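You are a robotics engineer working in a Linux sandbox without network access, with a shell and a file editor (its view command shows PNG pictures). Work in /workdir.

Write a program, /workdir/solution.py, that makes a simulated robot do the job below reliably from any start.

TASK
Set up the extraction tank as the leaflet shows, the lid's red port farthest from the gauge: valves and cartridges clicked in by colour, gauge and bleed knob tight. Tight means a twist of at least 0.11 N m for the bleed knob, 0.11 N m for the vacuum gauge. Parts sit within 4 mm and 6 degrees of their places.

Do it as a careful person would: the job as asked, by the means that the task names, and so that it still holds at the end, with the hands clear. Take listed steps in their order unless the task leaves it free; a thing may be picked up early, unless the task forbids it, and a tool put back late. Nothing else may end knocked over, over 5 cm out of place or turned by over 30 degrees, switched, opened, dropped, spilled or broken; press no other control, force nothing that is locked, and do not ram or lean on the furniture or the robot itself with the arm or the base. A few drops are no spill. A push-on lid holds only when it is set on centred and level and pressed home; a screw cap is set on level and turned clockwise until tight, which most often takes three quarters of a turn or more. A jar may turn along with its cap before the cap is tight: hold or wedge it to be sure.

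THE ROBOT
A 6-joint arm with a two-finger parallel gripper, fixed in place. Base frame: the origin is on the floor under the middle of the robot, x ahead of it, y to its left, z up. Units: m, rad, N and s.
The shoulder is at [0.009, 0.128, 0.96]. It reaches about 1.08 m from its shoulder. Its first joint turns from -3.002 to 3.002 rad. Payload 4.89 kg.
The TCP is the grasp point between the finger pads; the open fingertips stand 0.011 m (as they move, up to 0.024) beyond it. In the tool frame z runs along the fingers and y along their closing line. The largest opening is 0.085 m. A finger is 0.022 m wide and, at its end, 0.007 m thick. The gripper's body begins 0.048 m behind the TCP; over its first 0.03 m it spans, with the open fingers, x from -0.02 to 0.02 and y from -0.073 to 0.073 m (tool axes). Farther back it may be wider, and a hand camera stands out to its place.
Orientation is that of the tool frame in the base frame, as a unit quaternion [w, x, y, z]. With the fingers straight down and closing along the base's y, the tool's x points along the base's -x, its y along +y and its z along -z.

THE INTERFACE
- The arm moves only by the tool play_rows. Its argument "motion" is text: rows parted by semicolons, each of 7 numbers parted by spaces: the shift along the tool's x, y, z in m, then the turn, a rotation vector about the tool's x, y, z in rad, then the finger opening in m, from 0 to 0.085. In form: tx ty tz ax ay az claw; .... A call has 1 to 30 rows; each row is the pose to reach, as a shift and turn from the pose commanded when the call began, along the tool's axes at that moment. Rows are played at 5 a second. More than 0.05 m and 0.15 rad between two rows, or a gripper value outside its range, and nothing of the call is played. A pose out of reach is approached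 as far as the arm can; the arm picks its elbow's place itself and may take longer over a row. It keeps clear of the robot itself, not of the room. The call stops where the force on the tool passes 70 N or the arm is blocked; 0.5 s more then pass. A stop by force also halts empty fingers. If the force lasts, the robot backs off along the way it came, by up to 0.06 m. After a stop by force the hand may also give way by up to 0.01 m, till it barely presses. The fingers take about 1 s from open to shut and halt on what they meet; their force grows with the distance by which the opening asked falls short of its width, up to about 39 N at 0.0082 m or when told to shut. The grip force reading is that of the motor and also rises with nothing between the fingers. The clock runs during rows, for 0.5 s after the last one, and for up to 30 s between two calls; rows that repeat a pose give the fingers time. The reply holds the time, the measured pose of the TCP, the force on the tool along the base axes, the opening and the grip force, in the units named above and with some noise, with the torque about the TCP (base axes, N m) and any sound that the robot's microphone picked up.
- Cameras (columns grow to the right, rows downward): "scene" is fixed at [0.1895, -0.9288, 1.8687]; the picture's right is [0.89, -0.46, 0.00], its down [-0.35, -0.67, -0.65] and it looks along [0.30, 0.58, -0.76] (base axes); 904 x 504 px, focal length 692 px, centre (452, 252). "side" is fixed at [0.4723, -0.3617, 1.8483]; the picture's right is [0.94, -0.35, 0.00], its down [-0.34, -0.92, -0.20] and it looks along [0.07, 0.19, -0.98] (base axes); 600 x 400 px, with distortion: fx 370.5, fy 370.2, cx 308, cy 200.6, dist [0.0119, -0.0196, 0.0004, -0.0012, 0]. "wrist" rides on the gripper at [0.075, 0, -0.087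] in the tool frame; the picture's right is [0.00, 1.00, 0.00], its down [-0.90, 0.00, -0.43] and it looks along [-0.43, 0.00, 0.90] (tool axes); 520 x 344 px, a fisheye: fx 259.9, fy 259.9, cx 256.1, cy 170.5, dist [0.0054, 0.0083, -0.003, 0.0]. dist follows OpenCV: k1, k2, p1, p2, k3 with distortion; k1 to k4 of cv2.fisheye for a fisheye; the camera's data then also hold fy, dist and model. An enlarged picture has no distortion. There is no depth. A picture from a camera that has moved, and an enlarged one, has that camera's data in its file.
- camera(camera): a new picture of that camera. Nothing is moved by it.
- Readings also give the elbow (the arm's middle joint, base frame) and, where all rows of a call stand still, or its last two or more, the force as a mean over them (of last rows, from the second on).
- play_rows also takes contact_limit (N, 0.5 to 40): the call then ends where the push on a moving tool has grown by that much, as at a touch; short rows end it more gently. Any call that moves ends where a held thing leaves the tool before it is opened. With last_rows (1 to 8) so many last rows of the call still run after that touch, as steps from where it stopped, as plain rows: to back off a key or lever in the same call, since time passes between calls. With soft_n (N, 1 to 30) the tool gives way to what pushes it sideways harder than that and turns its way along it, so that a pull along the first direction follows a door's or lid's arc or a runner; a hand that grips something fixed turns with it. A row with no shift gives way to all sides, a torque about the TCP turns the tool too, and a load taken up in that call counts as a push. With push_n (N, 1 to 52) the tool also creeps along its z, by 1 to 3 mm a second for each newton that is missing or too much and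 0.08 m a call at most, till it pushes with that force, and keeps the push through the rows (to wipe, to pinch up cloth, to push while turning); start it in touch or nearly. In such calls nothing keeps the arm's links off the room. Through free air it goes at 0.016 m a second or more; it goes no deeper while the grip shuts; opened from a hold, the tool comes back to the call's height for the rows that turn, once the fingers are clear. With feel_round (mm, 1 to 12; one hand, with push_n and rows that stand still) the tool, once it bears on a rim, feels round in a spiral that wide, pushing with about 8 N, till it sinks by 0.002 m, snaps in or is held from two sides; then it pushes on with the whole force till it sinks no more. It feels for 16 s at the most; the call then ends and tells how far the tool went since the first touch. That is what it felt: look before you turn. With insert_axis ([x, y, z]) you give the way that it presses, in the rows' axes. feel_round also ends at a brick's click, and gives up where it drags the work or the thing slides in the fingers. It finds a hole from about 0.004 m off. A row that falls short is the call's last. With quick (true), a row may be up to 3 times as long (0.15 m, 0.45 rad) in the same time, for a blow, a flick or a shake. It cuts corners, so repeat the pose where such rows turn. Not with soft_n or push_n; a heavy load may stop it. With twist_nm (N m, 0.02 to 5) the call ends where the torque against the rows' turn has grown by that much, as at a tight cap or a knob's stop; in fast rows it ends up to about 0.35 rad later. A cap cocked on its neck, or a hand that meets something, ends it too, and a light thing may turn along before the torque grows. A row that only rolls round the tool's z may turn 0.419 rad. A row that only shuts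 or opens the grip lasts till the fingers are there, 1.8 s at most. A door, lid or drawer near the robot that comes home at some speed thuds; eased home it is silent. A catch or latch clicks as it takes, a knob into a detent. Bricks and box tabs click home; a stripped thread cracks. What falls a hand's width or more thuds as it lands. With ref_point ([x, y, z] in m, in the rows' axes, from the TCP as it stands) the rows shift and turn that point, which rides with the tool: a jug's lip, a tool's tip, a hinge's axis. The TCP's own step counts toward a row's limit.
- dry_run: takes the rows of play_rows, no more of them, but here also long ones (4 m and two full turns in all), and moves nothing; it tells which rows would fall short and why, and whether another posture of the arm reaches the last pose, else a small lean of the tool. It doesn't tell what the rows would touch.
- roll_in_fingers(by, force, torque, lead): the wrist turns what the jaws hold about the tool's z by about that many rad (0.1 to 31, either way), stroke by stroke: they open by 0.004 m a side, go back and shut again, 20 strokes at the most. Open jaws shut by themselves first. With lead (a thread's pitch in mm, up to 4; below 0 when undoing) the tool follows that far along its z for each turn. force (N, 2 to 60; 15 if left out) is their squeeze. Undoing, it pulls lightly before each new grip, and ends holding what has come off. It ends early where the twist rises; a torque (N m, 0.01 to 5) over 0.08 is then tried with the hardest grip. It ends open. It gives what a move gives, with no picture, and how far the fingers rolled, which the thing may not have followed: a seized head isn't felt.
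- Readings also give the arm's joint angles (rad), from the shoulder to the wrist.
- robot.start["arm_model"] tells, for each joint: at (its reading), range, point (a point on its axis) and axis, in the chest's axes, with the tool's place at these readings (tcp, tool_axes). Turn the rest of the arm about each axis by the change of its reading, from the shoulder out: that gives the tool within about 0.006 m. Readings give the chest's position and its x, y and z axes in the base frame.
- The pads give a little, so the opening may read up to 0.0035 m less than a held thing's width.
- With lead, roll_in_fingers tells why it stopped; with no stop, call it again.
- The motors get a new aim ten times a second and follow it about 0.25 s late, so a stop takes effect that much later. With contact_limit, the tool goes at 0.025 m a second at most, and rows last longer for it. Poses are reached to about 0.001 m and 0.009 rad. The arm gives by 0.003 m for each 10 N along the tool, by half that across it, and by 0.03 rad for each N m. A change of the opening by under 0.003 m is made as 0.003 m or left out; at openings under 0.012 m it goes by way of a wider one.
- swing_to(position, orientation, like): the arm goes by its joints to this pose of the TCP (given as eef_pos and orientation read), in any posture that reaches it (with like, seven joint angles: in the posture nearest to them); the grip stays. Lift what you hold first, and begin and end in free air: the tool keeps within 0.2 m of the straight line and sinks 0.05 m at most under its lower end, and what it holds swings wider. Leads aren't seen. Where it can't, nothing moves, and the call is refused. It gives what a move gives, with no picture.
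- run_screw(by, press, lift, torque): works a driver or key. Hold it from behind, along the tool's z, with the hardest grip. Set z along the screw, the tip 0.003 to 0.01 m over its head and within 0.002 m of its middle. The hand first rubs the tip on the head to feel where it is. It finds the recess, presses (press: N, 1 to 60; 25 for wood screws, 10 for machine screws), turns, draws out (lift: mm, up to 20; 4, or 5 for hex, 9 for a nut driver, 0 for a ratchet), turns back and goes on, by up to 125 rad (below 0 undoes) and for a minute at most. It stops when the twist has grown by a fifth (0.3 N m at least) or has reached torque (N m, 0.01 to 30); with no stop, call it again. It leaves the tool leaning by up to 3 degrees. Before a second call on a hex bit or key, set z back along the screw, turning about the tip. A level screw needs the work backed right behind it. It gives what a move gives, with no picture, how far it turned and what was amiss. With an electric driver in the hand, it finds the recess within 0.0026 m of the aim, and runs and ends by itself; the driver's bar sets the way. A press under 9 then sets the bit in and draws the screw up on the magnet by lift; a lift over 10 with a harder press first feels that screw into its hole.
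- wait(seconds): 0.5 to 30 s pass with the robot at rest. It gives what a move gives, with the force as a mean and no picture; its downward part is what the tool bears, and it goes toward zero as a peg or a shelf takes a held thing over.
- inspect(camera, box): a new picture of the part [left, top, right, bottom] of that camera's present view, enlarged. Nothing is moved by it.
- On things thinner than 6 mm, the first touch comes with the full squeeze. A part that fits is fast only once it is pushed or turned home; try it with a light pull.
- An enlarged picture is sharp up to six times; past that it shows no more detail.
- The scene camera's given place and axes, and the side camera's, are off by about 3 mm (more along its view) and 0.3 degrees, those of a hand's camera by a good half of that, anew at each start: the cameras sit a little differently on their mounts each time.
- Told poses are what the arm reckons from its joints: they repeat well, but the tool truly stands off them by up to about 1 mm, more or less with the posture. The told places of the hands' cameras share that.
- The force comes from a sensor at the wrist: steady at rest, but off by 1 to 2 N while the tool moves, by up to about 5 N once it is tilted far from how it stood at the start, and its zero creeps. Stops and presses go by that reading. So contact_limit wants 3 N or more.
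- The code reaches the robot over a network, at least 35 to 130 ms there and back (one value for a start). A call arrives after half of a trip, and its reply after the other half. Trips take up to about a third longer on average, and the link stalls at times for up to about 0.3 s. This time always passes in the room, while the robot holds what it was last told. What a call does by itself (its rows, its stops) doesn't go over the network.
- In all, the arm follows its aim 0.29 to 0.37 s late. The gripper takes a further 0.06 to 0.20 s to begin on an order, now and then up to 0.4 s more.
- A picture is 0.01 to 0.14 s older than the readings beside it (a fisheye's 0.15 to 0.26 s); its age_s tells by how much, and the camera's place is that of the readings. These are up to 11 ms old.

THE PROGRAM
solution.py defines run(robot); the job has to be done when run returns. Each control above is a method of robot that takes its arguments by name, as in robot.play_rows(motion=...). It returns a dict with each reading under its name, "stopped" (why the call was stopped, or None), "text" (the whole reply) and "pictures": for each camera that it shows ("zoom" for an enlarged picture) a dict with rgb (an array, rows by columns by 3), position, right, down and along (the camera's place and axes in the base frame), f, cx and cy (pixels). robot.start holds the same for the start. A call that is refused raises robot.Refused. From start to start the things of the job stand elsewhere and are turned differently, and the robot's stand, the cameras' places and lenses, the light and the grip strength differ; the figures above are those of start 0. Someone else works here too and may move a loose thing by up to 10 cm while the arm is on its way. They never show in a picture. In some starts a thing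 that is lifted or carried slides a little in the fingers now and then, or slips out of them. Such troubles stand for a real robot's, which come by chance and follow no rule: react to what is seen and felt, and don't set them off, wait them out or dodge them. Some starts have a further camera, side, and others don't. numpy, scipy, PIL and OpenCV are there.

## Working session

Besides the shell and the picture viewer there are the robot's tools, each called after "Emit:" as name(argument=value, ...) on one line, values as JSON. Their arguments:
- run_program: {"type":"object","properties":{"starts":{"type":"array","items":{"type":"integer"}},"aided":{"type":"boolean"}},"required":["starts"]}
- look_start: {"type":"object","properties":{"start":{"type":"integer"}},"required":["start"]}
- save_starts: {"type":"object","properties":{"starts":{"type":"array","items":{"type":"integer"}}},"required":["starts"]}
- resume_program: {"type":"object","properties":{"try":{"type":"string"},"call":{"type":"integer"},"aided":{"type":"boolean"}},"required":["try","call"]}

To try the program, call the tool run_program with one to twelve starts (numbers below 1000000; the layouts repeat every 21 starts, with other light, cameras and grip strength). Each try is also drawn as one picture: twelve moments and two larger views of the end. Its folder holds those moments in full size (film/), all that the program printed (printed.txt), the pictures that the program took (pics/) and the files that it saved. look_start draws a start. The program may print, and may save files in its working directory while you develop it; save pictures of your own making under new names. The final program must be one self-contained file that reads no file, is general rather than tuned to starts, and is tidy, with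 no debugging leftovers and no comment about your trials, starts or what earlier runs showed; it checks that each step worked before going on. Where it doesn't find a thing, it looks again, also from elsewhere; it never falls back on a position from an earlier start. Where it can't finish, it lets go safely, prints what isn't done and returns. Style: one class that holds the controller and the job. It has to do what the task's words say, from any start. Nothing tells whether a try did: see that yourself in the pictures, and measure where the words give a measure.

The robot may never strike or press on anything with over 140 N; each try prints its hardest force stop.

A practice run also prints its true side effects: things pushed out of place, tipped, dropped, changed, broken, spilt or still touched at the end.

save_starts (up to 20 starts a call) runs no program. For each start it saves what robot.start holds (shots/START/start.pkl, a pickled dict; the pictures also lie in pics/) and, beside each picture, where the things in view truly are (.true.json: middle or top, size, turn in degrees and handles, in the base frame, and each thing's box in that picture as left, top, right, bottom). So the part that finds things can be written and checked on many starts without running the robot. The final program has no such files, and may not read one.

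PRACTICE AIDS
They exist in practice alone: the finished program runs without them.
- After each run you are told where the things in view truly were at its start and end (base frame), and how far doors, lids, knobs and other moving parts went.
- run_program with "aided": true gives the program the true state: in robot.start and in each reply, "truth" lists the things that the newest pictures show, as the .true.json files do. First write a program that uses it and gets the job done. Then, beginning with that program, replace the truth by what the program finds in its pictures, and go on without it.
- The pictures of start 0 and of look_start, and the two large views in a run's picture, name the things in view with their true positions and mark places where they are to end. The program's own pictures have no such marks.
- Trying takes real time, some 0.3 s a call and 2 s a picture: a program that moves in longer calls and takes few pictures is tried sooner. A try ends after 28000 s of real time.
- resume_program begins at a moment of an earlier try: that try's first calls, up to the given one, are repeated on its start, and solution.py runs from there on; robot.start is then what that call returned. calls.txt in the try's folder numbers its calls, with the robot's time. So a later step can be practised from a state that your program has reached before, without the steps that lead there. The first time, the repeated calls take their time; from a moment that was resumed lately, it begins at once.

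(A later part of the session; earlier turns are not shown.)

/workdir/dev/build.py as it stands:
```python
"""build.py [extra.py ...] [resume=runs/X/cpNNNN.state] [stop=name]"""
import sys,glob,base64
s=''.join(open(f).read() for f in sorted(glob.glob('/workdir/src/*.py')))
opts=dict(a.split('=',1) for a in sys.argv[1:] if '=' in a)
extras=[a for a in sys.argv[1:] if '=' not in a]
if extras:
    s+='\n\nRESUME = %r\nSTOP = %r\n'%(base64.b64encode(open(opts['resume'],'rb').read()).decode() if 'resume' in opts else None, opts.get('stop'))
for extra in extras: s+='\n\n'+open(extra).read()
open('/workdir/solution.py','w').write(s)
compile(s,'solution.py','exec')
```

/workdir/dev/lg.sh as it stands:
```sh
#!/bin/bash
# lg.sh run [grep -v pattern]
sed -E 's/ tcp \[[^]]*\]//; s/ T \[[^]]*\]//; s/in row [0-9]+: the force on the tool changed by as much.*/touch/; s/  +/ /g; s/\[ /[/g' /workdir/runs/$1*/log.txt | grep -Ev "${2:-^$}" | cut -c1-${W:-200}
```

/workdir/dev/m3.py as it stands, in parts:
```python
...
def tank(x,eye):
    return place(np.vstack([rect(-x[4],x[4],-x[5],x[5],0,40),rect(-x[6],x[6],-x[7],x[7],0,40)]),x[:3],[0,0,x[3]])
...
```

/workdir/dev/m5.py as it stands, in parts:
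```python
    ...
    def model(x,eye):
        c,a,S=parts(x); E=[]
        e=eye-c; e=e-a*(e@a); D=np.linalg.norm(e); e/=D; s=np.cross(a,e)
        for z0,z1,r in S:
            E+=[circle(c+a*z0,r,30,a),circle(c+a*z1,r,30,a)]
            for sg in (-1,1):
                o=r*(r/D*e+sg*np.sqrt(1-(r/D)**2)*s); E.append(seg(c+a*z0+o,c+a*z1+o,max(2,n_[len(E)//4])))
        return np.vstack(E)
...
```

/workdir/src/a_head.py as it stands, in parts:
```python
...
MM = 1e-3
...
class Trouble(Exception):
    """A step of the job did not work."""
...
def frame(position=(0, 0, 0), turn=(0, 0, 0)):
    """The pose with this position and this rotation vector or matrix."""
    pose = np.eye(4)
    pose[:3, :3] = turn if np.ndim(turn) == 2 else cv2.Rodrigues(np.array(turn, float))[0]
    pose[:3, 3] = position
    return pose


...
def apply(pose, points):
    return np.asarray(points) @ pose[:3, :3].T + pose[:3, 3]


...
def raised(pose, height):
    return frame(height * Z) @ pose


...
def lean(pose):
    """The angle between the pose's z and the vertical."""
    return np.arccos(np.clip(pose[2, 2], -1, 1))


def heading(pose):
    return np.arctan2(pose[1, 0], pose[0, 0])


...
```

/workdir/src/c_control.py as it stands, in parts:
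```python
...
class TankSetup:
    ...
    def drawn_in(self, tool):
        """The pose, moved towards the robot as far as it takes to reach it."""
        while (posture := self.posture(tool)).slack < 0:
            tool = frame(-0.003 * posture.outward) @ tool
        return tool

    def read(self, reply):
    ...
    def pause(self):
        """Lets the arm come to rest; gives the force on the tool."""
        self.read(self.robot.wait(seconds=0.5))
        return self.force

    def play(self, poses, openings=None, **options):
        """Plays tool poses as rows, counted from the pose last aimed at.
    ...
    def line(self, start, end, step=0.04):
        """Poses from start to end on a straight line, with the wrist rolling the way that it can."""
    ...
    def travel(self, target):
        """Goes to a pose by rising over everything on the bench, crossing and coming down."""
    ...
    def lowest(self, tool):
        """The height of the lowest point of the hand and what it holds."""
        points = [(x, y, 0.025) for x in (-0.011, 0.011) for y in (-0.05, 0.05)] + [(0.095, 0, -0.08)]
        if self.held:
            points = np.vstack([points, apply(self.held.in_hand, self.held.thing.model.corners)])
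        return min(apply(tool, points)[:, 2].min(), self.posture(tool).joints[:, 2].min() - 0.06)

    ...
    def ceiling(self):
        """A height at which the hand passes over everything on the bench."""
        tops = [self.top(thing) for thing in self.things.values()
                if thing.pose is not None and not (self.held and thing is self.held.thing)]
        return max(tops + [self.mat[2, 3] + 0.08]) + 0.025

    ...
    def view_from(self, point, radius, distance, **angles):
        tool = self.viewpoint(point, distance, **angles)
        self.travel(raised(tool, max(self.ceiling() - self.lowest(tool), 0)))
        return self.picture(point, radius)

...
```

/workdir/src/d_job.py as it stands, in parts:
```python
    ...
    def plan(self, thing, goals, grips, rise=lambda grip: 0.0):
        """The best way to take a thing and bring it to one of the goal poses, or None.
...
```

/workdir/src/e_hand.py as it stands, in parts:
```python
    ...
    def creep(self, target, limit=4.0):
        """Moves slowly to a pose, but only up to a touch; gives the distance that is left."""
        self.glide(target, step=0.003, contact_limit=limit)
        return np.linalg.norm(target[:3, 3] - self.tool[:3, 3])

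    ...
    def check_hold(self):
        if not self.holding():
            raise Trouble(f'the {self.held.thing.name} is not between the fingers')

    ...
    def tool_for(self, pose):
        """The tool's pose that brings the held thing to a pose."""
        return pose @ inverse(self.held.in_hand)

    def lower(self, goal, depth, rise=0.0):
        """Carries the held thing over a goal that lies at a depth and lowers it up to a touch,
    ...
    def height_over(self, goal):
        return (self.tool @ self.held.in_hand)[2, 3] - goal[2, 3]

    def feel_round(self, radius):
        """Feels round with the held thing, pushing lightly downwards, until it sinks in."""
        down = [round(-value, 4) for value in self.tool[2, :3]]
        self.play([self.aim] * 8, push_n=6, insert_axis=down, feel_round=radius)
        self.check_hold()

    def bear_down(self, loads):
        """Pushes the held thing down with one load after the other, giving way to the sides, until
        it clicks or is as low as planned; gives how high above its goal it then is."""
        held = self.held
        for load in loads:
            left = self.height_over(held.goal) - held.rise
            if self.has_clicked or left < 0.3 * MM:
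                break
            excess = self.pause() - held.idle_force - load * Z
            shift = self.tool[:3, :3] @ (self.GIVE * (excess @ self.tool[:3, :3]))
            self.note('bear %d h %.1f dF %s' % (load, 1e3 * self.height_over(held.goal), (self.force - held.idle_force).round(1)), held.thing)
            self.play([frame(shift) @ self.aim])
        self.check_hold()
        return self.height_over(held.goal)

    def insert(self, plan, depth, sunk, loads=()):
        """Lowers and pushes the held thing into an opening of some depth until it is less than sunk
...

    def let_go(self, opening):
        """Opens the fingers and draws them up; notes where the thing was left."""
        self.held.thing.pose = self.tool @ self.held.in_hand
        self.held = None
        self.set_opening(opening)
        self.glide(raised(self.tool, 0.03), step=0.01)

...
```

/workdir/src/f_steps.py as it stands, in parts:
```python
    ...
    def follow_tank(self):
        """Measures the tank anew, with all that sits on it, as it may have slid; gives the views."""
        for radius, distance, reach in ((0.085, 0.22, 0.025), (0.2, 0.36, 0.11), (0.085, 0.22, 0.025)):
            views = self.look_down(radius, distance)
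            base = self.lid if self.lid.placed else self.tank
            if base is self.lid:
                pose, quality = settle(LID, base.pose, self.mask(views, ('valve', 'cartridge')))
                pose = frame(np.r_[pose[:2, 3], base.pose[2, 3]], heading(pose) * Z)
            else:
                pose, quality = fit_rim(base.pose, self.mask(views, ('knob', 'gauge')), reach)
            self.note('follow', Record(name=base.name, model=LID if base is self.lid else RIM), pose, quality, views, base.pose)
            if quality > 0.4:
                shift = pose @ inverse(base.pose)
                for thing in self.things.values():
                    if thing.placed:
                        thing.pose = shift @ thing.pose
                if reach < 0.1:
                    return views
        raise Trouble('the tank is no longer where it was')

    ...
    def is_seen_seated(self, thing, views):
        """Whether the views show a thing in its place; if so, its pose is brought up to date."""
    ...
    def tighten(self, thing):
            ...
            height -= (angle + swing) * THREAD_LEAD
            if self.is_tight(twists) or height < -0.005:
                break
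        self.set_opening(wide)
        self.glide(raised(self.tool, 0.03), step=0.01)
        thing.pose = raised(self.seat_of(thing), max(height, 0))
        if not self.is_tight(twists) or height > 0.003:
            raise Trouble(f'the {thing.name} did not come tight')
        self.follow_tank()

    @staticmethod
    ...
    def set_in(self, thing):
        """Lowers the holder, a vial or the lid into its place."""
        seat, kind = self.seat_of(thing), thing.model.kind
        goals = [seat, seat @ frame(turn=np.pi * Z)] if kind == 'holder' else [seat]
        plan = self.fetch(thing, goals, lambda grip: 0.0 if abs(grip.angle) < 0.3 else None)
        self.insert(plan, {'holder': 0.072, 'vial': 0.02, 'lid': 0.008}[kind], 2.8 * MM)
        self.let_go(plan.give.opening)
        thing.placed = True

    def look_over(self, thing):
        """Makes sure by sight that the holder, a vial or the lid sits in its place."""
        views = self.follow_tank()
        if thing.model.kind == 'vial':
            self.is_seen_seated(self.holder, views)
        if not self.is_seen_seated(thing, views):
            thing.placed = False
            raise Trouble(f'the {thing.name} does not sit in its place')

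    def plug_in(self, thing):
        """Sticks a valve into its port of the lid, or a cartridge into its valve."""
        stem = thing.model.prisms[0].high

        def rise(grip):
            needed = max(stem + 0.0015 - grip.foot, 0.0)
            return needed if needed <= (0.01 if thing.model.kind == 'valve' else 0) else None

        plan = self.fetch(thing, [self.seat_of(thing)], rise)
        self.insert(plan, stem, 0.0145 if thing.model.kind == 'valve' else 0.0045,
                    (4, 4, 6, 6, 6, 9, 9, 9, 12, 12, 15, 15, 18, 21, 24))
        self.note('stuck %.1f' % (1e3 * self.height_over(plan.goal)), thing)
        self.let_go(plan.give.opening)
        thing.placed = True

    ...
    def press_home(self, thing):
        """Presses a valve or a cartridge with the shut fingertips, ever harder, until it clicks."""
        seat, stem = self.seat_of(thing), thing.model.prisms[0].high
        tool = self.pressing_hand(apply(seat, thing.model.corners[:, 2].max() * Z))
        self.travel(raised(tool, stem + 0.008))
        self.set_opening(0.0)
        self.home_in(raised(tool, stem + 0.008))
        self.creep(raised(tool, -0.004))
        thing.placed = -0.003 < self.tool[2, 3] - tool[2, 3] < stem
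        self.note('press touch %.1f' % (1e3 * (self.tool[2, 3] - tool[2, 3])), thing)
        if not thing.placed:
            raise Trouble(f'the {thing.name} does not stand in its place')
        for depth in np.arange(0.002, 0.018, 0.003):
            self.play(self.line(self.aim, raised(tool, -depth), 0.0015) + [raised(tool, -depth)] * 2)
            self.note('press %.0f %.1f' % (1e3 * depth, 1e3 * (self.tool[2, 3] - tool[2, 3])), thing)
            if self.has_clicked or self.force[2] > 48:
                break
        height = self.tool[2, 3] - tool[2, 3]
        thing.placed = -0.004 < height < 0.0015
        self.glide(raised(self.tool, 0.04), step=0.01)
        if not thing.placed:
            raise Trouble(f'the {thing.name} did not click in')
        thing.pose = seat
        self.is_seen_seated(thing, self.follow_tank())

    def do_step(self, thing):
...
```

Emit:
resume_program(try="022_start0", call=698, aided=true)

```text
start 0: the program ran to its end; ended at 1615 s after 273 calls; force stops 1, the hardest at 70 N; side effects: none; picture: runs/025_start0/film.png
truly, at the start (base frame, m): vial holder middle [0.582, 0.186, 0.781], turned -97.0 degrees; collecting vial middle [0.724, -0.32, 0.776], turned 90.0 degrees; collecting vial middle [0.616, -0.221, 0.776], turned 28.0 degrees; collecting vial middle [0.687, -0.315, 0.776], turned -139.0 degrees; collecting vial middle [0.565, -0.505, 0.776], turned 5.0 degrees; tank lid middle [0.767, 0.1, 0.776], turned -90.0 degrees; red flow valve middle [0.648, 0.058, 0.756], turned -120.0 degrees; red cartridge middle [0.701, -0.423, 0.757], turned 72.0 degrees; yellow flow valve middle [0.706, 0.165, 0.756], turned 77.0 degrees; yellow cartridge middle [0.69, -0.544, 0.757], turned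 -172.0 degrees; green flow valve middle [0.634, -0.006, 0.756], turned 4.0 degrees; green cartridge middle [0.717, -0.357, 0.757], turned 105.0 degrees; blue flow valve middle [0.677, 0.126, 0.768], turned -90.0 degrees; blue cartridge middle [0.667, -0.464, 0.788], turned -90.0 degrees; bleed knob middle [0.742, -0.586, 0.753], turned 162.0 degrees; vacuum gauge middle [0.774, -0.428, 0.769], turned -36.0 degrees
truly, at the end (base frame, m): vial holder middle [0.795, -0.152, 0.789], turned -90.0 degrees; tank lid middle [0.792, -0.152, 0.842], turned -90.0 degrees; red flow valve middle [0.792, -0.08, 0.836], turned -81.0 degrees; red cartridge middle [0.699, -0.423, 0.757], turned 154.0 degrees; yellow flow valve middle [0.792, -0.12, 0.836], turned -48.0 degrees; yellow cartridge middle [0.793, -0.12, 0.882], turned 35.0 degrees; green flow valve middle [0.792, -0.184, 0.836], turned -55.0 degrees; green cartridge middle [0.792, -0.184, 0.882], turned 152.0 degrees; blue flow valve middle [0.793, -0.224, 0.836], turned -110.0 degrees; blue cartridge middle [0.793, -0.224, 0.882], turned -35.0 degrees; bleed knob middle [0.767, -0.28, 0.801], turned 166.0 degrees; vacuum gauge middle [0.811, -0.28, 0.809], turned -44.0 degrees; glass tank middle [0.793, -0.184, 0.788], turned -90.0 degrees; extraction tank leaflet middle [1.043, -0.159, 0.873], turned -93.0 degrees; teal work board middle [0.727, -0.17, 0.755], turned -90.0 degrees
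```

```bash
cd /workdir; W=150 dev/lg.sh 025 "closed|late|follow|examine" | sed 's/ cartridge w .*F / /' | head -100
```

```text
== checkpoint 698 before blue cartridge
[1229|707] plan angle=30 firm=5.0 foot=38.4 rise=0.0 merit=9.6 open=33.7 blue [1. -0.1 0.3] 
[1257|720] in hand blue cartridge at [793.6 -223.1 908.3] tilt 1.3 q 0.81 moved [-0.4 0.5 0.8] [0.1 -1.3 -0. ] | err [-0.4 0.9 1.3] tilt 0 (3)
[1262|725] lowered 8.0 blue [2.1 -0.2 1.5] touch
[1264|726] bear 4 h 8.0 dF [-0. -0.7 1.6] blue [2.4 -0. 1.2] 
[1266|728] bear 4 h 7.9 dF [0.3 -0.4 2.8] blue [2.7 0.2 2.4] 
[1267|730] bear 6 h 7.9 dF [0.2 -0.5 2.8] blue [2.7 0.2 2.4] 
[1269|732] bear 6 h 7.3 dF [-1.2 0.5 4.2] blue [1.2 1.2 3.8] 
 call 734 play_rows: the tool went since the first touch: [0.0004, 0.0003, -0.0016]
[1288|735] felt 5.8 blue [1.9 -0.8 2.7] touch
[1289|736] bear 6 h 5.8 dF [-0. -1.6 2.9] blue [2.4 -1. 2.5] 
[1291|738] bear 6 h 5.8 dF [-0.8 -1.8 4.7] blue [1.6 -1.2 4.3] 
[1293|740] bear 6 h 5.8 dF [-0.7 -1.8 4.7] blue [1.8 -1.2 4.3] 
[1295|742] bear 9 h 5.8 dF [0. -0.4 4.8] blue [2.5 0.2 4.4] 
[1297|744] bear 9 h 5.7 dF [-0. -0. 6.3] blue [2.4 0.6 5.9] 
[1299|746] bear 9 h 5.2 dF [-0.4 0.2 7.8] blue [2.1 0.8 7.4] 
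[1300|748] bear 12 h 5.2 dF [-0.4 0.1 7.9] blue [2.1 0.8 7.4] 
[1302|750] bear 12 h 5.1 dF [-3. 0. 11.2] blue [-0.5 0.7 10.8] 
[1304|752] bear 15 h 5.0 dF [-1. 0.6 11. ] blue [1.5 1.3 10.6] 
[1306|754] bear 15 h 4.9 dF [-0.6 0.8 12.8] blue [1.9 1.4 12.4] 
[1308|756] bear 18 h 4.9 dF [-0.5 0.7 12.8] blue [1.9 1.4 12.4] 
[1310|758] bear 21 h 3.4 dF [-0.6 -1. 13. ] blue [1.9 -0.3 12.6] 
[1312|760] bear 24 h 3.2 dF [-1.2 -1. 16.6] blue [1.3 -0.4 16.2] 
[1313|761] stuck 2.5 blue [1.4 0.8 17.6] 
[1327|770] press touch 4.6 blue [1.1 -0.8 0.9] touch
[1329|771] press 2 4.1 blue [0.9 -1.5 11.4] 
[1331|772] press 5 3.6 blue [1.5 -1.4 16.4] 
[1332|773] press 8 3.0 blue [2. -1.7 20.3] 
 call 774 play_rows: heard: snap
[1334|774] press 11 -1.3 blue [0.7 -0.9 19.4] heard: snap
[1344|781] confirm blue cartridge at [791.9 -222.8 883. ] tilt 0.6 q 0.09 moved [-0.7 0.2 -0. ] [-0.2 -0.6 -0. ] | err [-1.1 0.2 1. ] tilt 2 (5)
== checkpoint 781 before green cartridge
[1355|790] plan angle=45 firm=5.0 foot=26.0 rise=0.0 merit=8.6 open=33.7 green [0.4 -0.7 0.7] 
[1380|803] in hand green cartridge at [792.4 -183.4 909.4] tilt 1.2 q 0.48 moved [0.3 0.2 0.5] [0.1 -1.1 0. ] | err [0.4 0.6 1.4] tilt 0 (8)
[1385|808] lowered 7.3 green [2.5 1.3 0.8] touch
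[1386|809] bear 4 h 7.3 dF [-0.3 -0.1 1.1] green [2.8 1. 0.9] 
[1388|811] bear 4 h 7.3 dF [-0.4 -0.1 1.1] green [2.7 1. 0.9] 
[1390|813] bear 6 h 7.2 dF [-0.4 -0.3 2.7] green [2.7 0.9 2.4] 
[1392|815] bear 6 h 6.7 dF [-1.5 0. 3.7] green [1.6 1.1 3.5] 
[1394|817] bear 6 h 6.6 dF [-0.5 -0.5 4.4] green [2.6 0.6 4.2] 
[1396|819] bear 6 h 6.5 dF [-0.6 -0.4 4.4] green [2.5 0.7 4.2] 
[1398|821] bear 6 h 6.5 dF [-0.7 -0.4 4.4] green [2.5 0.7 4.1] 
[1400|823] bear 9 h 6.3 dF [-0.4 -0.5 6. ] green [2.7 0.6 5.8] 
[1402|825] bear 9 h 6.2 dF [-2.2 0.3 6.5] green [1. 1.4 6.3] 
[1403|827] bear 9 h 6.2 dF [-2.1 0.3 6.5] green [1. 1.4 6.3] 
[1405|829] bear 12 h 6.1 dF [-0.5 -0.4 6.6] green [2.6 0.7 6.3] 
[1407|831] bear 12 h 4.7 dF [-3. 0.5 8.2] green [0.2 1.7 8. ] 
[1409|833] bear 15 h 4.6 dF [-1.1 -0.3 8. ] green [2.1 0.8 7.8] 
[1411|835] bear 15 h 4.2 dF [-3. 0.5 9.7] green [0.1 1.6 9.5] 
[1413|837] bear 18 h 3.7 dF [-2.1 1.3 11.9] green [1. 2.4 11.6] 
[1415|839] bear 21 h 3.5 dF [-0.3 1.9 13.3] green [2.8 3. 13.1] 
 call 840 play_rows: heard: snap
[1416|840] stuck -0.3 green [2.3 2. 8.3] heard: snap
[1430|849] press touch -0.9 green [0.4 0. 1.5] touch
[1432|850] press 2 -0.8 green [0.7 -0.5 3. ] 
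[1442|857] confirm green cartridge at [793.1 -183.6 884.1] tilt 0.4 q 0.72 moved [0.3 -0.4 1.1] [0.3 0.2 -0. ] | err [1.1 -0.6 2.1] tilt 0 (10)
== checkpoint 857 before yellow cartridge
 call 858 play_rows: out of reach, approached as far as the arm can: row 13 (row 13: joint 3 at its end (1 is at the shoulder); short by 0.005 m and 0
 call 864 play_rows: out of reach, approached as far as the arm can: row 8 (row 8: joint 3 at its end (1 is at the shoulder); short by 0.013 m and 0.0
[1453|866] restage upright=False angle=-1.5707963267948966 yellow [0.6 -1.1 0.5] 
[1484|880] in hand yellow cartridge at [656.7 -151. 772.7] tilt 89.6 q 0.77 moved [0.1 0.2 -0.1] [-0.2 0.5 0. ] | err [0.7 0. 1.7] tilt 90 (13)
[1489|885] lowered -0.3 yellow [1. -0.7 1.1] touch
[1502|896] plan angle=-45 firm=5.0 foot=18.1 rise=0.0 merit=8.5 open=33.7 yellow [0.8 -0.3 1.1] 
[1527|909] in hand yellow cartridge at [793.1 -119.1 909.9] tilt 0.4 q 0.64 moved [0.7 -0. 1.9] [0.1 0.8 -0. ] | err [1.1 0.9 1.9] tilt 0 (16)
[1532|914] lowered 7.6 yellow [0.3 -1. 1.8] touch
[1533|915] bear 4 h 7.6 dF [0.6 -0.3 2.2] yellow [0.1 -1.2 2.1] 
[1535|917] bear 4 h 7.6 dF [0.6 -0.4 2.6] yellow [0. -1.3 2.4] 
[1537|919] bear 6 h 7.6 dF [0.5 -0.2 2.6] yellow [-0.1 -1.2 2.4] 
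[1539|921] bear 6 h 7.0 dF [1.1 1. 4.7] yellow [0.6 0.1 4.5] 
 call 923 play_rows: the tool went since the first touch: [-0.0001, -0.0002, -0.0012]
[1558|924] felt 5.7 yellow [1.2 0.5 2.2] touch
[1559|925] bear 6 h 5.7 dF [2.2 2.3 2.6] yellow [1.6 1.3 2.5] 
[1561|927] bear 6 h 5.8 dF [1.6 1.5 2.5] yellow [1.1 0.5 2.3] 
[1563|929] bear 6 h 5.7 dF [1.5 1.4 4.6] yellow [1. 0.4 4.5] 
[1565|931] bear 9 h 5.7 dF [1.5 1.4 4.6] yellow [0.9 0.5 4.5] 
[1567|933] bear 9 h 5.3 dF [0.7 0.5 7. ] yellow [0.1 -0.4 6.8] 
[1569|935] bear 9 h 5.4 dF [0.6 0.5 6.9] yellow [0. -0.5 6.8] 
[1570|937] bear 12 h 5.4 dF [0.6 0.5 6.9] yellow [0. -0.4 6.8] 
[1572|939] bear 12 h 5.1 dF [0.6 0.6 8.8] yellow [0.1 -0.3 8.7] 
[1574|941] bear 15 h 4.8 dF [0.7 0.8 11.4] yellow [0.1 -0.2 11.2] 
[1576|943] bear 15 h 4.8 dF [0.6 0.8 11.3] yellow [0.1 -0.1 11.2] 
[1578|945] bear 18 h 4.5 dF [0.6 0.8 13.1] yellow [0.1 -0.1 13. ] 
[1580|947] bear 21 h 4.5 dF [0.7 0.9 15.5] yellow [0.1 -0. 15.4] 
[1582|949] bear 24 h 3.5 dF [1.5 2.6 15.5] yellow [1. 1.6 15.4] 
[1583|950] stuck 3.3 yellow [0.9 1.9 17.3] 
[1596|959] press touch 4.2 yellow [0.8 -0.1 1.3] touch
[1598|960] press 2 3.8 yellow [1. -0.6 12.1] 
[1600|961] press 5 3.7 yellow [1.2 -0.5 17.6] 
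[1602|962] press 8 3.2 yellow [1.4 -0.4 21. ] 
[1603|963] press 11 2.8 yellow [2. -0.7 25.8] 
 call 964 play_rows: heard: snap / stopped in row 4: the force on the tool passed its limit at 70 N (the readings are from after the stop); the comman
[1605|964] TROUBLE the arm stopped in row 4: the force on the tool passed its limit at 70 N (the readings are from after the stop); the commanded pose
== checkpoint 971 before yellow cartridge
```

```bash
cd /workdir && python3 - <<'E'
def sub(f,a,b):
    s=open(f).read(); assert s.count(a)==1,(f,a,s.count(a)); open(f,'w').write(s.replace(a,b))
s=open('src/e_hand.py').read()
i,j=s.index('    def feel_round('),s.index('    def let_go(')
s=s[:i]+'''    def feel_round(self, radius):
        """Feels round with the held thing, pushing lightly downwards, until it sinks in."""
        down = [round(-value, 4) for value in self.tool[2, :3]]
        self.play([self.aim] * 8, push_n=6, insert_axis=down, feel_round=radius)
        self.check_hold()

    def bear_down(self, loads):
        """Pushes the held thing down with one load after the other, giving way to the sides, until
        it clicks or is as low as planned; gives how high above its goal it then is."""
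        held = self.held
        self.pause()
        for load in loads:
            if self.has_clicked or self.height_over(held.goal) < held.rise + 0.3 * MM:
                break
            excess = (self.force - held.idle_force - load * Z) @ self.tool[:3, :3]
            self.play([self.aim @ frame(share * self.GIVE * excess) for share in (0.5, 1)], contact_limit=40)
            self.pause()
            self.note('bear %d h %.1f dF %s' % (load, 1e3 * self.height_over(held.goal), (self.force - held.idle_force).round(1)), held.thing)
        self.check_hold()
        return self.height_over(held.goal)

'''+s[j:]
open('src/e_hand.py','w').write(s)
sub('src/f_steps.py','''        self.insert(plan, {'holder': 0.072, 'vial': 0.02, 'lid': 0.008}[kind], 2.8 * MM)
''','''        depth = {'holder': 0.072, 'vial': 0.02, 'lid': 0.008}[kind]
        if 2.8 * MM < self.lower(plan.goal, depth) < depth + 3 * MM:
            self.feel_round(4)
            self.creep(self.tool_for(raised(plan.goal, -0.003)))
            self.note('felt %.1f' % (1e3 * self.height_over(plan.goal)), self.held.thing)
        if abs(self.height_over(plan.goal)) > 2.8 * MM:
            raise Trouble(f'the {thing.name} did not go into its place')
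''')
s=open('src/f_steps.py').read()
i,j=s.index('        self.insert(plan, stem'),s.index("        self.note('stuck")
s=s[:i]+'''        if self.lower(plan.goal, stem, plan.rise) > stem + 3 * MM:
            raise Trouble(f'the {thing.name} met something above its place')
        if self.bear_down((6, 9)) > stem - MM:
            self.feel_round(4)
        if self.bear_down((9, 12)) > stem - 2 * MM:
            raise Trouble(f'the {thing.name} did not go into its place')
        self.bear_down((15,) if plan.rise else range(18, 52, 4))
'''+s[j:]
open('src/f_steps.py','w').write(s)
sub('src/f_steps.py','''            self.play(self.line(self.aim, raised(tool, -depth), 0.0015) + [raised(tool, -depth)] * 2)
''','''            self.play(self.line(self.aim, raised(tool, -depth), 0.0015) + [raised(tool, -depth)] * 2, contact_limit=40)
''')
sub('src/f_steps.py','''        height = self.tool[2, 3] - tool[2, 3]
        thing.placed = -0.004 < height < 0.0015
''','''        thing.placed = self.has_clicked or -0.004 < self.tool[2, 3] - tool[2, 3] < 0.001
''')
sub('src/f_steps.py',"        self.is_seen_seated(thing, self.follow_tank())\n","        self.follow_tank()\n")
sub('src/f_steps.py','''        views = self.follow_tank()
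        for thing in self.things.values():
            if thing.model.kind == 'cartridge' and not self.is_seen_seated(thing, views):
''','''        views = [self.view_from(apply(self.lid.pose, (0, y, 0.045)), 0.09, 0.28, tilt=0.75) for y in (-0.03, 0.03)]
        for thing in self.things.values():
            if thing.model.kind == 'cartridge' and not self.is_seen_seated(thing, views):
''')
sub('src/c_control.py',"        self.travel(raised(tool, max(self.ceiling() - self.lowest(tool), 0)))","        self.travel(self.drawn_in(raised(tool, max(self.ceiling() - self.lowest(tool), 0))))")
sub('src/f_steps.py','''                pose = frame(np.r_[pose[:2, 3], base.pose[2, 3]], heading(pose) * Z)
''','''                if quality > 0.4 and (lean(pose) > 0.025 or pose[2, 3] - self.tank.pose[2, 3] > 0.094):
                    self.note('LID OFF', self.lid, pose, quality, views, base.pose)
                pose = frame(np.r_[pose[:2, 3], base.pose[2, 3]], heading(pose) * Z)
''')
E
python3 dev/build.py dev/notes.py
```

```text
(no output)
```

Emit:
run_program(starts=[1,2,3,4,5,7,14,15,17,12], aided=true)

```text
start 1: the program ran to its end; ended at 1762 s after 1069 calls; force stops 0; side effects: none; picture: runs/026_start1/film.png
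truly, at the start (base frame, m): vial holder middle [0.652, 0.395, 0.781], turned -90.0 degrees; collecting vial middle [0.65, 0.201, 0.776], turned -94.0 degrees; collecting vial middle [0.649, 0.035, 0.776], turned 98.0 degrees; collecting vial middle [0.615, 0.145, 0.776], turned 172.0 degrees; collecting vial middle [0.728, -0.001, 0.776], turned -78.0 degrees; tank lid middle [0.9, 0.438, 0.768], turned 90.0 degrees; red flow valve middle [0.727, 0.374, 0.768], turned -90.0 degrees; red cartridge middle [0.617, -0.128, 0.757], turned -89.0 degrees; yellow flow valve middle [0.746, 0.493, 0.756], turned 113.0 degrees; yellow cartridge middle [0.748, -0.295, 0.749], turned -90.0 degrees; green flow valve middle [0.76, 0.264, 0.756], turned 78.0 degrees; green cartridge middle [0.67, -0.035, 0.757], turned -44.0 degrees; blue flow valve middle [0.78, 0.442, 0.756], turned 93.0 degrees; blue cartridge middle [0.74, -0.142, 0.757], turned 99.0 degrees; bleed knob middle [0.822, -0.19, 0.761], turned -21.0 degrees; vacuum gauge middle [0.822, -0.103, 0.769], turned -176.0 degrees
truly, at the end (base frame, m): vial holder middle [0.844, 0.152, 0.789], turned -90.0 degrees; collecting vial middle [0.844, 0.184, 0.787], turned -49.0 degrees; collecting vial middle [0.845, 0.079, 0.787], turned 40.0 degrees; collecting vial middle [0.844, 0.224, 0.787], turned -127.0 degrees; collecting vial middle [0.844, 0.12, 0.787], turned -108.0 degrees; tank lid middle [0.844, 0.153, 0.842], turned -90.0 degrees; red flow valve middle [0.845, 0.225, 0.836], turned -105.0 degrees; red cartridge middle [0.845, 0.225, 0.882], turned -168.0 degrees; yellow flow valve middle [0.845, 0.185, 0.836], turned 101.0 degrees; yellow cartridge middle [0.845, 0.185, 0.882], turned 171.0 degrees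; green flow valve middle [0.844, 0.121, 0.836], turned -110.0 degrees; green cartridge middle [0.844, 0.121, 0.882], turned -48.0 degrees; blue flow valve middle [0.844, 0.081, 0.836], turned 170.0 degrees; blue cartridge middle [0.844, 0.081, 0.882], turned -54.0 degrees; bleed knob middle [0.818, 0.022, 0.801], turned -31.0 degrees; vacuum gauge middle [0.862, 0.022, 0.809], turned 144.0 degrees
The tank is set up.

start 2: the program ran to its end; ended at 1903 s after 1093 calls; force stops 1, the hardest at 70 N; side effects: none; picture: runs/026_start2/film.png
truly, at the start (base frame, m): vial holder middle [0.602, 0.195, 0.781], turned -90.0 degrees; collecting vial middle [0.646, -0.232, 0.776], turned 125.0 degrees; collecting vial middle [0.799, -0.352, 0.776], turned -108.0 degrees; collecting vial middle [0.71, -0.226, 0.776], turned -146.0 degrees; collecting vial middle [0.847, -0.324, 0.776], turned 126.0 degrees; tank lid middle [0.767, 0.2, 0.776], turned -90.0 degrees; red flow valve middle [0.677, 0.174, 0.768], turned -90.0 degrees; red cartridge middle [0.667, -0.312, 0.788], turned -90.0 degrees; yellow flow valve middle [0.677, 0.278, 0.768], turned -90.0 degrees; yellow cartridge middle [0.695, -0.4, 0.757], turned -109.0 degrees; green flow valve middle [0.675, 0.089, 0.756], turned 158.0 degrees; green cartridge middle [0.624, -0.165, 0.757], turned -109.0 degrees; blue flow valve middle [0.677, 0.226, 0.768], turned -90.0 degrees; blue cartridge middle [0.632, -0.375, 0.757], turned 90.0 degrees; bleed knob middle [0.747, -0.39, 0.764], turned -90.0 degrees; vacuum gauge middle [0.747, -0.31, 0.772], turned -90.0 degrees
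truly, at the end (base frame, m): vial holder middle [0.794, -0.048, 0.789], turned -90.0 degrees; collecting vial middle [0.794, 0.024, 0.787], turned 103.0 degrees; collecting vial middle [0.794, -0.079, 0.787], turned -123.0 degrees; collecting vial middle [0.794, -0.015, 0.787], turned -161.0 degrees; collecting vial middle [0.793, -0.12, 0.787], turned 96.0 degrees; tank lid middle [0.795, -0.047, 0.842], turned -91.0 degrees; red flow valve middle [0.796, 0.025, 0.836], turned -106.0 degrees; red cartridge middle [0.796, 0.025, 0.882], turned -91.0 degrees; yellow flow valve middle [0.795, -0.015, 0.836], turned -135.0 degrees; yellow cartridge middle [0.795, -0.015, 0.882], turned -168.0 degrees; green flow valve middle [0.794, -0.079, 0.836], turned 36.0 degrees; green cartridge middle [0.794, -0.079, 0.882], turned -168.0 degrees; blue flow valve middle [0.794, -0.119, 0.836], turned -121.0 degrees; blue cartridge middle [0.793, -0.119, 0.882], turned -87.0 degrees; bleed knob middle [0.767, -0.177, 0.801], turned -117.0 degrees; vacuum gauge middle [0.811, -0.178, 0.809], turned -116.0 degrees
The tank is set up.

start 3: the program ran to its end; ended at 1705 s after 969 calls; force stops 0; side effects: none; picture: runs/026_start3/film.png
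truly, at the start (base frame, m): vial holder middle [0.552, 0.295, 0.781], turned -90.0 degrees; collecting vial middle [0.529, 0.063, 0.776], turned 176.0 degrees; collecting vial middle [0.654, -0.147, 0.776], turned 101.0 degrees; collecting vial middle [0.577, -0.328, 0.776], turned -132.0 degrees; collecting vial middle [0.651, -0.235, 0.776], turned 2.0 degrees; tank lid middle [0.717, 0.3, 0.776], turned -90.0 degrees; red flow valve middle [0.627, 0.274, 0.768], turned -90.0 degrees; red cartridge middle [0.517, -0.151, 0.756], turned -19.0 degrees; yellow flow valve middle [0.627, 0.378, 0.768], turned -90.0 degrees; yellow cartridge middle [0.617, -0.316, 0.788], turned -90.0 degrees; green flow valve middle [0.546, 0.154, 0.756], turned 77.0 degrees; green cartridge middle [0.536, -0.097, 0.757], turned 59.0 degrees; blue flow valve middle [0.627, 0.326, 0.768], turned -90.0 degrees; blue cartridge middle [0.636, -0.245, 0.764], turned -168.0 degrees; bleed knob middle [0.697, -0.29, 0.764], turned -90.0 degrees; vacuum gauge middle [0.713, -0.183, 0.769], turned 176.0 degrees
truly, at the end (base frame, m): vial holder middle [0.743, 0.051, 0.789], turned -90.0 degrees; collecting vial middle [0.744, 0.019, 0.787], turned 131.0 degrees; collecting vial middle [0.744, 0.123, 0.787], turned 55.0 degrees; collecting vial middle [0.743, 0.082, 0.787], turned -162.0 degrees; collecting vial middle [0.743, -0.022, 0.787], turned -44.0 degrees; tank lid middle [0.742, 0.051, 0.842], turned -90.0 degrees; red flow valve middle [0.742, 0.123, 0.836], turned -105.0 degrees; red cartridge middle [0.741, 0.123, 0.882], turned 37.0 degrees; yellow flow valve middle [0.742, 0.083, 0.836], turned -151.0 degrees; yellow cartridge middle [0.742, 0.083, 0.882], turned -45.0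 degrees; green flow valve middle [0.742, 0.019, 0.836], turned -23.0 degrees; green cartridge middle [0.742, 0.019, 0.882], turned 168.0 degrees; blue flow valve middle [0.742, -0.021, 0.836], turned 179.0 degrees; blue cartridge middle [0.742, -0.021, 0.882], turned 175.0 degrees; bleed knob middle [0.717, -0.08, 0.801], turned -100.0 degrees; vacuum gauge middle [0.761, -0.08, 0.809], turned 149.0 degrees
The tank is set up.

start 4: the program ran to its end; ended at 1801 s after 1028 calls; force stops 0; side effects: none; picture: runs/026_start4/film.png
truly, at the start (base frame, m): vial holder middle [0.602, 0.295, 0.781], turned -90.0 degrees; collecting vial middle [0.573, -0.071, 0.776], turned -176.0 degrees; collecting vial middle [0.628, -0.073, 0.776], turned -47.0 degrees; collecting vial middle [0.708, -0.074, 0.776], turned -31.0 degrees; collecting vial middle [0.748, -0.151, 0.776], turned -66.0 degrees; tank lid middle [0.767, 0.3, 0.776], turned -90.0 degrees; red flow valve middle [0.677, 0.274, 0.768], turned -90.0 degrees; red cartridge middle [0.634, -0.243, 0.757], turned 86.0 degrees; yellow flow valve middle [0.677, 0.378, 0.768], turned -90.0 degrees; yellow cartridge middle [0.667, -0.316, 0.788], turned -90.0 degrees; green flow valve middle [0.682, 0.143, 0.756], turned -56.0 degrees; green cartridge middle [0.644, -0.136, 0.757], turned -8.0 degrees; blue flow valve middle [0.704, 0.341, 0.756], turned 46.0 degrees; blue cartridge middle [0.549, -0.271, 0.752], turned -126.0 degrees; bleed knob middle [0.698, -0.392, 0.753], turned 144.0 degrees; vacuum gauge middle [0.747, -0.21, 0.772], turned -90.0 degrees
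truly, at the end (base frame, m): vial holder middle [0.793, 0.049, 0.789], turned -90.0 degrees; collecting vial middle [0.793, 0.122, 0.787], turned 140.0 degrees; collecting vial middle [0.793, -0.023, 0.787], turned -107.0 degrees; collecting vial middle [0.794, 0.017, 0.787], turned -60.0 degrees; collecting vial middle [0.793, 0.081, 0.787], turned -81.0 degrees; tank lid middle [0.792, 0.05, 0.842], turned -90.0 degrees; red flow valve middle [0.792, 0.122, 0.836], turned -107.0 degrees; red cartridge middle [0.791, 0.121, 0.882], turned 50.0 degrees; yellow flow valve middle [0.792, 0.082, 0.836], turned -152.0 degrees; yellow cartridge middle [0.792, 0.082, 0.883], turned -45.0 degrees; green flow valve middle [0.792, 0.018, 0.836], turned -53.0 degrees; green cartridge middle [0.792, 0.018, 0.882], turned -50.0 degrees; blue flow valve middle [0.792, -0.022, 0.836], turned -83.0 degrees; blue cartridge middle [0.791, -0.022, 0.882], turned -51.0 degrees; bleed knob middle [0.766, -0.08, 0.801], turned 150.0 degrees; vacuum gauge middle [0.81, -0.08, 0.809], turned -114.0 degrees
The tank is set up.

start 5: the program ran to its end; ended at 1950 s after 1085 calls; force stops 0; side effects: none; picture: runs/026_start5/film.png
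truly, at the start (base frame, m): vial holder middle [0.652, 0.295, 0.781], turned -90.0 degrees; collecting vial middle [0.647, 0.038, 0.776], turned 30.0 degrees; collecting vial middle [0.644, -0.099, 0.776], turned 166.0 degrees; collecting vial middle [0.633, -0.008, 0.776], turned -25.0 degrees; collecting vial middle [0.86, -0.251, 0.776], turned 152.0 degrees; tank lid middle [0.817, 0.3, 0.776], turned -90.0 degrees; red flow valve middle [0.717, 0.191, 0.756], turned -21.0 degrees; red cartridge middle [0.615, -0.22, 0.757], turned -91.0 degrees; yellow flow valve middle [0.703, 0.375, 0.756], turned 93.0 degrees; yellow cartridge middle [0.744, -0.383, 0.749], turned -72.0 degrees; green flow valve middle [0.666, 0.168, 0.756], turned -11.0 degrees; green cartridge middle [0.777, -0.144, 0.757], turned 92.0 degrees; blue flow valve middle [0.727, 0.326, 0.768], turned -90.0 degrees; blue cartridge middle [0.686, -0.28, 0.757], turned 86.0 degrees; bleed knob middle [0.823, -0.326, 0.761], turned 43.0 degrees; vacuum gauge middle [0.797, -0.21, 0.772], turned -90.0 degrees
truly, at the end (base frame, m): vial holder middle [0.845, 0.052, 0.789], turned -90.0 degrees; collecting vial middle [0.846, 0.02, 0.787], turned 0.0 degrees; collecting vial middle [0.845, 0.125, 0.787], turned 120.0 degrees; collecting vial middle [0.845, -0.02, 0.787], turned -73.0 degrees; collecting vial middle [0.845, 0.084, 0.787], turned -132.0 degrees; tank lid middle [0.842, 0.051, 0.842], turned -90.0 degrees; red flow valve middle [0.842, 0.123, 0.836], turned -39.0 degrees; red cartridge middle [0.842, 0.123, 0.882], turned -48.0 degrees; yellow flow valve middle [0.842, 0.083, 0.836], turned 67.0 degrees; yellow cartridge middle [0.844, 0.083, 0.882], turned -166.0 degrees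; green flow valve middle [0.842, 0.019, 0.836], turned -45.0 degrees; green cartridge middle [0.842, 0.019, 0.882], turned 153.0 degrees; blue flow valve middle [0.842, -0.021, 0.836], turned -120.0 degrees; blue cartridge middle [0.842, -0.021, 0.882], turned -86.0 degrees; bleed knob middle [0.817, -0.079, 0.801], turned 32.0 degrees; vacuum gauge middle [0.861, -0.079, 0.809], turned -114.0 degrees
The tank is set up.

start 7: the program ran to its end; ended at 237 s after 135 calls; force stops 0; side effects: none; picture: runs/026_start7/film.png
truly, at the start (base frame, m): vial holder middle [0.652, 0.395, 0.781], turned -90.0 degrees; collecting vial middle [0.621, -0.027, 0.776], turned 10.0 degrees; collecting vial middle [0.751, -0.09, 0.776], turned -94.0 degrees; collecting vial middle [0.728, -0.022, 0.776], turned 56.0 degrees; collecting vial middle [0.697, 0.035, 0.776], turned 145.0 degrees; tank lid middle [0.817, 0.4, 0.776], turned -90.0 degrees; red flow valve middle [0.727, 0.374, 0.768], turned -90.0 degrees; red cartridge middle [0.604, -0.113, 0.758], turned -121.0 degrees; yellow flow valve middle [0.727, 0.478, 0.768], turned -90.0 degrees; yellow cartridge middle [0.75, -0.231, 0.757], turned -86.0 degrees; green flow valve middle [0.703, 0.275, 0.756], turned -116.0 degrees; green cartridge middle [0.688, -0.036, 0.757], turned -149.0 degrees; blue flow valve middle [0.695, 0.422, 0.756], turned 169.0 degrees; blue cartridge middle [0.746, -0.142, 0.757], turned -137.0 degrees; bleed knob middle [0.791, -0.303, 0.753], turned -67.0 degrees; vacuum gauge middle [0.797, -0.11, 0.772], turned -90.0 degrees
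truly, at the end (base frame, m): vial holder middle [0.652, 0.395, 0.781], turned -90.0 degrees; collecting vial middle [0.621, -0.027, 0.776], turned 10.0 degrees; collecting vial middle [0.751, -0.09, 0.776], turned -94.0 degrees; collecting vial middle [0.728, -0.022, 0.776], turned 56.0 degrees; collecting vial middle [0.697, 0.035, 0.776], turned 145.0 degrees; tank lid middle [0.817, 0.4, 0.776], turned -90.0 degrees; red flow valve middle [0.727, 0.374, 0.768], turned -90.0 degrees; red cartridge middle [0.604, -0.113, 0.758], turned -121.0 degrees; yellow flow valve middle [0.727, 0.478, 0.768], turned -90.0 degrees; yellow cartridge middle [0.75, -0.231, 0.757], turned -86.0 degrees; green flow valve middle [0.703, 0.275, 0.756], turned -116.0 degrees; green cartridge middle [0.688, -0.036, 0.757], turned -149.0 degrees; blue flow valve middle [0.695, 0.422, 0.756], turned 169.0 degrees; blue cartridge middle [0.746, -0.142, 0.757], turned -137.0 degrees; bleed knob middle [0.791, -0.303, 0.753], turned -67.0 degrees; vacuum gauge middle [0.797, -0.11, 0.772], turned -90.0 degrees

start 14: the program ran to its end; ended at 2176 s after 1240 calls; force stops 1, the hardest at 70 N; side effects: none; picture: runs/026_start14/film.png
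truly, at the start (base frame, m): vial holder middle [0.769, -0.143, 0.781], turned -131.0 degrees; collecting vial middle [0.61, -0.475, 0.776], turned 6.0 degrees; collecting vial middle [0.641, -0.26, 0.776], turned 63.0 degrees; collecting vial middle [0.419, -0.555, 0.776], turned 75.0 degrees; collecting vial middle [0.617, -0.334, 0.776], turned 53.0 degrees; tank lid middle [1.06, -0.198, 0.771], turned -143.0 degrees; red flow valve middle [0.862, -0.12, 0.756], turned 179.0 degrees; red cartridge middle [0.557, -0.493, 0.757], turned 141.0 degrees; yellow flow valve middle [0.979, -0.093, 0.756], turned -12.0 degrees; yellow cartridge middle [0.428, -0.611, 0.75], turned 153.0 degrees; green flow valve middle [0.826, -0.252, 0.756], turned -79.0 degrees; green cartridge middle [0.567, -0.386, 0.757], turned 139.0 degrees; blue flow valve middle [0.921, -0.107, 0.768], turned -135.0 degrees; blue cartridge middle [0.499, -0.473, 0.757], turned 111.0 degrees; bleed knob middle [0.535, -0.592, 0.764], turned -135.0 degrees; vacuum gauge middle [0.592, -0.535, 0.772], turned -135.0 degrees
truly, at the end (base frame, m): vial holder middle [0.815, -0.389, 0.789], turned -139.0 degrees; collecting vial middle [0.76, -0.436, 0.787], turned 77.0 degrees; collecting vial middle [0.869, -0.342, 0.787], turned 119.0 degrees; collecting vial middle [0.839, -0.368, 0.787], turned 159.0 degrees; collecting vial middle [0.791, -0.409, 0.787], turned 96.0 degrees; tank lid middle [0.815, -0.388, 0.842], turned -139.0 degrees; red flow valve middle [0.87, -0.341, 0.836], turned 140.0 degrees; red cartridge middle [0.87, -0.341, 0.882], turned 135.0 degrees; yellow flow valve middle [0.84, -0.367, 0.836], turned 138.0 degrees; yellow cartridge middle [0.841, -0.367, 0.882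], turned -128.0 degrees; green flow valve middle [0.791, -0.409, 0.836], turned -149.0 degrees; green cartridge middle [0.791, -0.409, 0.882], turned 159.0 degrees; blue flow valve middle [0.761, -0.436, 0.836], turned -154.0 degrees; blue cartridge middle [0.761, -0.436, 0.882], turned -122.0 degrees; bleed knob middle [0.701, -0.454, 0.801], turned -164.0 degrees; vacuum gauge middle [0.73, -0.487, 0.809], turned 171.0 degrees
solution.py:227: RuntimeWarning: invalid value encountered in sqrt
  return np.sqrt(0.0571 ** 2 - (opening / 2 - 0.005) ** 2) - 0.0329
The tank is set up.

start 15: the program ran to its end; ended at 2235 s after 1373 calls; force stops 1, the hardest at 74 N; side effects: none; picture: runs/026_start15/film.png
truly, at the start (base frame, m): vial holder middle [0.652, 0.295, 0.781], turned -90.0 degrees; collecting vial middle [0.766, -0.252, 0.776], turned -95.0 degrees; collecting vial middle [0.708, -0.039, 0.776], turned -72.0 degrees; collecting vial middle [0.75, -0.038, 0.776], turned 179.0 degrees; collecting vial middle [0.63, -0.389, 0.75], turned 3.0 degrees; tank lid middle [0.817, 0.3, 0.776], turned -90.0 degrees; red flow valve middle [0.727, 0.274, 0.768], turned -90.0 degrees; red cartridge middle [0.71, -0.127, 0.757], turned 149.0 degrees; yellow flow valve middle [0.759, 0.382, 0.756], turned 133.0 degrees; yellow cartridge middle [0.76, -0.291, 0.757], turned 48.0 degrees; green flow valve middle [0.704, 0.154, 0.756], turned 109.0 degrees; green cartridge middle [0.764, -0.086, 0.757], turned 100.0 degrees; blue flow valve middle [0.727, 0.326, 0.768], turned -90.0 degrees; blue cartridge middle [0.683, -0.232, 0.757], turned 77.0 degrees; bleed knob middle [0.805, -0.333, 0.761], turned 119.0 degrees; vacuum gauge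 middle [0.802, -0.179, 0.769], turned -97.0 degrees
truly, at the end (base frame, m): vial holder middle [0.879, 0.039, 0.789], turned -74.0 degrees; collecting vial middle [0.888, 0.008, 0.787], turned -94.0 degrees; collecting vial middle [0.87, 0.07, 0.787], turned -85.0 degrees; collecting vial middle [0.859, 0.109, 0.787], turned 136.0 degrees; collecting vial middle [0.899, -0.03, 0.787], turned -10.0 degrees; tank lid middle [0.883, 0.04, 0.842], turned -73.0 degrees; red flow valve middle [0.863, 0.109, 0.836], turned -89.0 degrees; red cartridge middle [0.863, 0.109, 0.883], turned -129.0 degrees; yellow flow valve middle [0.874, 0.07, 0.836], turned 115.0 degrees; yellow cartridge middle [0.874, 0.07, 0.882], turned -104.0 degrees; green flow valve middle [0.892, 0.009, 0.836], turned -80.0 degrees; green cartridge middle [0.892, 0.009, 0.882], turned 171.0 degrees; blue flow valve middle [0.904, -0.029, 0.836], turned -104.0 degrees; blue cartridge middle [0.904, -0.029, 0.882], turned 95.0 degrees; bleed knob middle [0.894, -0.092, 0.801], turned 125.0 degrees; vacuum gauge middle [0.936, -0.079, 0.809], turned -106.0 degrees
The tank is set up.

start 17: the program ran to its end; ended at 1823 s after 1063 calls; force stops 1, the hardest at 181 N; side effects: none; picture: runs/026_start17/film.png
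truly, at the start (base frame, m): vial holder middle [0.682, -0.067, 0.781], turned 160.0 degrees; collecting vial middle [0.646, -0.154, 0.776], turned 77.0 degrees; collecting vial middle [0.789, -0.297, 0.776], turned -120.0 degrees; collecting vial middle [0.723, -0.237, 0.776], turned -62.0 degrees; collecting vial middle [0.892, -0.42, 0.776], turned 106.0 degrees; tank lid middle [0.817, 0.15, 0.776], turned -90.0 degrees; red flow valve middle [0.718, 0.038, 0.756], turned -40.0 degrees; red cartridge middle [0.751, -0.35, 0.757], turned -24.0 degrees; yellow flow valve middle [0.723, 0.254, 0.756], turned 111.0 degrees; yellow cartridge middle [0.719, -0.51, 0.754], turned -155.0 degrees; green flow valve middle [0.651, 0.021, 0.757], turned -14.0 degrees; green cartridge middle [0.694, -0.318, 0.757], turned -2.0 degrees; blue flow valve middle [0.75, 0.153, 0.756], turned 10.0 degrees; blue cartridge middle [0.684, -0.41, 0.757], turned -18.0 degrees; bleed knob middle [0.816, -0.491, 0.761], turned 64.0 degrees; vacuum gauge middle [0.843, -0.375, 0.769], turned -88.0 degrees
truly, at the end (base frame, m): vial holder middle [0.87, -0.106, 0.789], turned 94.0 degrees; collecting vial middle [0.868, -0.074, 0.787], turned 65.0 degrees; collecting vial middle [0.871, -0.138, 0.787], turned -133.0 degrees; collecting vial middle [0.864, -0.034, 0.787], turned -89.0 degrees; collecting vial middle [0.874, -0.177, 0.787], turned 77.0 degrees; tank lid middle [0.873, -0.108, 0.842], turned -86.0 degrees; red flow valve middle [0.868, -0.036, 0.836], turned -65.0 degrees; red cartridge middle [0.751, -0.351, 0.757], turned -24.0 degrees; yellow flow valve middle [0.871, -0.076, 0.836], turned 136.0 degrees; yellow cartridge middle [0.719, -0.512, 0.754], turned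 -172.0 degrees; green flow valve middle [0.876, -0.14, 0.836], turned -166.0 degrees; green cartridge middle [0.694, -0.317, 0.757], turned -2.0 degrees; blue flow valve middle [0.853, -0.167, 0.847], turned 65.0 degrees; blue cartridge middle [0.684, -0.41, 0.757], turned -18.0 degrees; bleed knob middle [0.856, -0.239, 0.801], turned 71.0 degrees; vacuum gauge middle [0.9, -0.236, 0.809], turned 163.0 degrees

start 12: the program ran to its end; ended at 2760 s after 1745 calls; force stops 1, the hardest at 115 N; side effects: none; picture: runs/026_start12/film.png
truly, at the start (base frame, m): vial holder middle [0.554, -0.346, 0.781], turned 47.0 degrees; collecting vial middle [0.599, -0.443, 0.776], turned 96.0 degrees; collecting vial middle [0.462, -0.577, 0.776], turned 73.0 degrees; collecting vial middle [0.283, -0.694, 0.776], turned 5.0 degrees; collecting vial middle [0.4, -0.622, 0.776], turned -78.0 degrees; tank lid middle [0.754, -0.401, 0.776], turned -135.0 degrees; red flow valve middle [0.648, -0.352, 0.757], turned -44.0 degrees; red cartridge middle [0.347, -0.715, 0.757], turned -50.0 degrees; yellow flow valve middle [0.772, -0.264, 0.751], turned 80.0 degrees; yellow cartridge middle [0.204, -0.807, 0.752], turned -124.0 degrees; green flow valve middle [0.636, -0.392, 0.768], turned -135.0 degrees; green cartridge middle [0.397, -0.692, 0.757], turned -4.0 degrees; blue flow valve middle [0.759, -0.296, 0.757], turned 125.0 degrees; blue cartridge middle [0.308, -0.76, 0.757], turned -55.0 degrees; bleed knob middle [0.287, -0.85, 0.761], turned -58.0 degrees; vacuum gauge middle [0.38, -0.747, 0.772], turned -135.0 degrees
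truly, at the end (base frame, m): vial holder middle [0.606, -0.608, 0.789], turned 44.0 degrees; collecting vial middle [0.628, -0.586, 0.787], turned 51.0 degrees; collecting vial middle [0.583, -0.631, 0.787], turned 44.0 degrees; collecting vial middle [0.657, -0.558, 0.787], turned -27.0 degrees; collecting vial middle [0.554, -0.659, 0.787], turned -124.0 degrees; tank lid middle [0.607, -0.613, 0.842], turned -136.0 degrees; red flow valve middle [0.659, -0.562, 0.836], turned 70.0 degrees; red cartridge middle [0.659, -0.562, 0.882], turned 93.0 degrees; yellow flow valve middle [0.63, -0.59, 0.836], turned 76.0 degrees; yellow cartridge middle [0.717, -0.686, 0.771], turned -99.0 degrees; green flow valve middle [0.584, -0.635, 0.836], turned 179.0 degrees; green cartridge middle [0.584, -0.635, 0.882], turned 86.0 degrees; blue flow valve middle [0.556, -0.663, 0.836], turned -158.0 degrees; blue cartridge middle [0.556, -0.663, 0.882], turned 153.0 degrees; bleed knob middle [0.495, -0.685, 0.801], turned -54.0 degrees; vacuum gauge middle [0.526, -0.716, 0.809], turned -164.0 degrees
```

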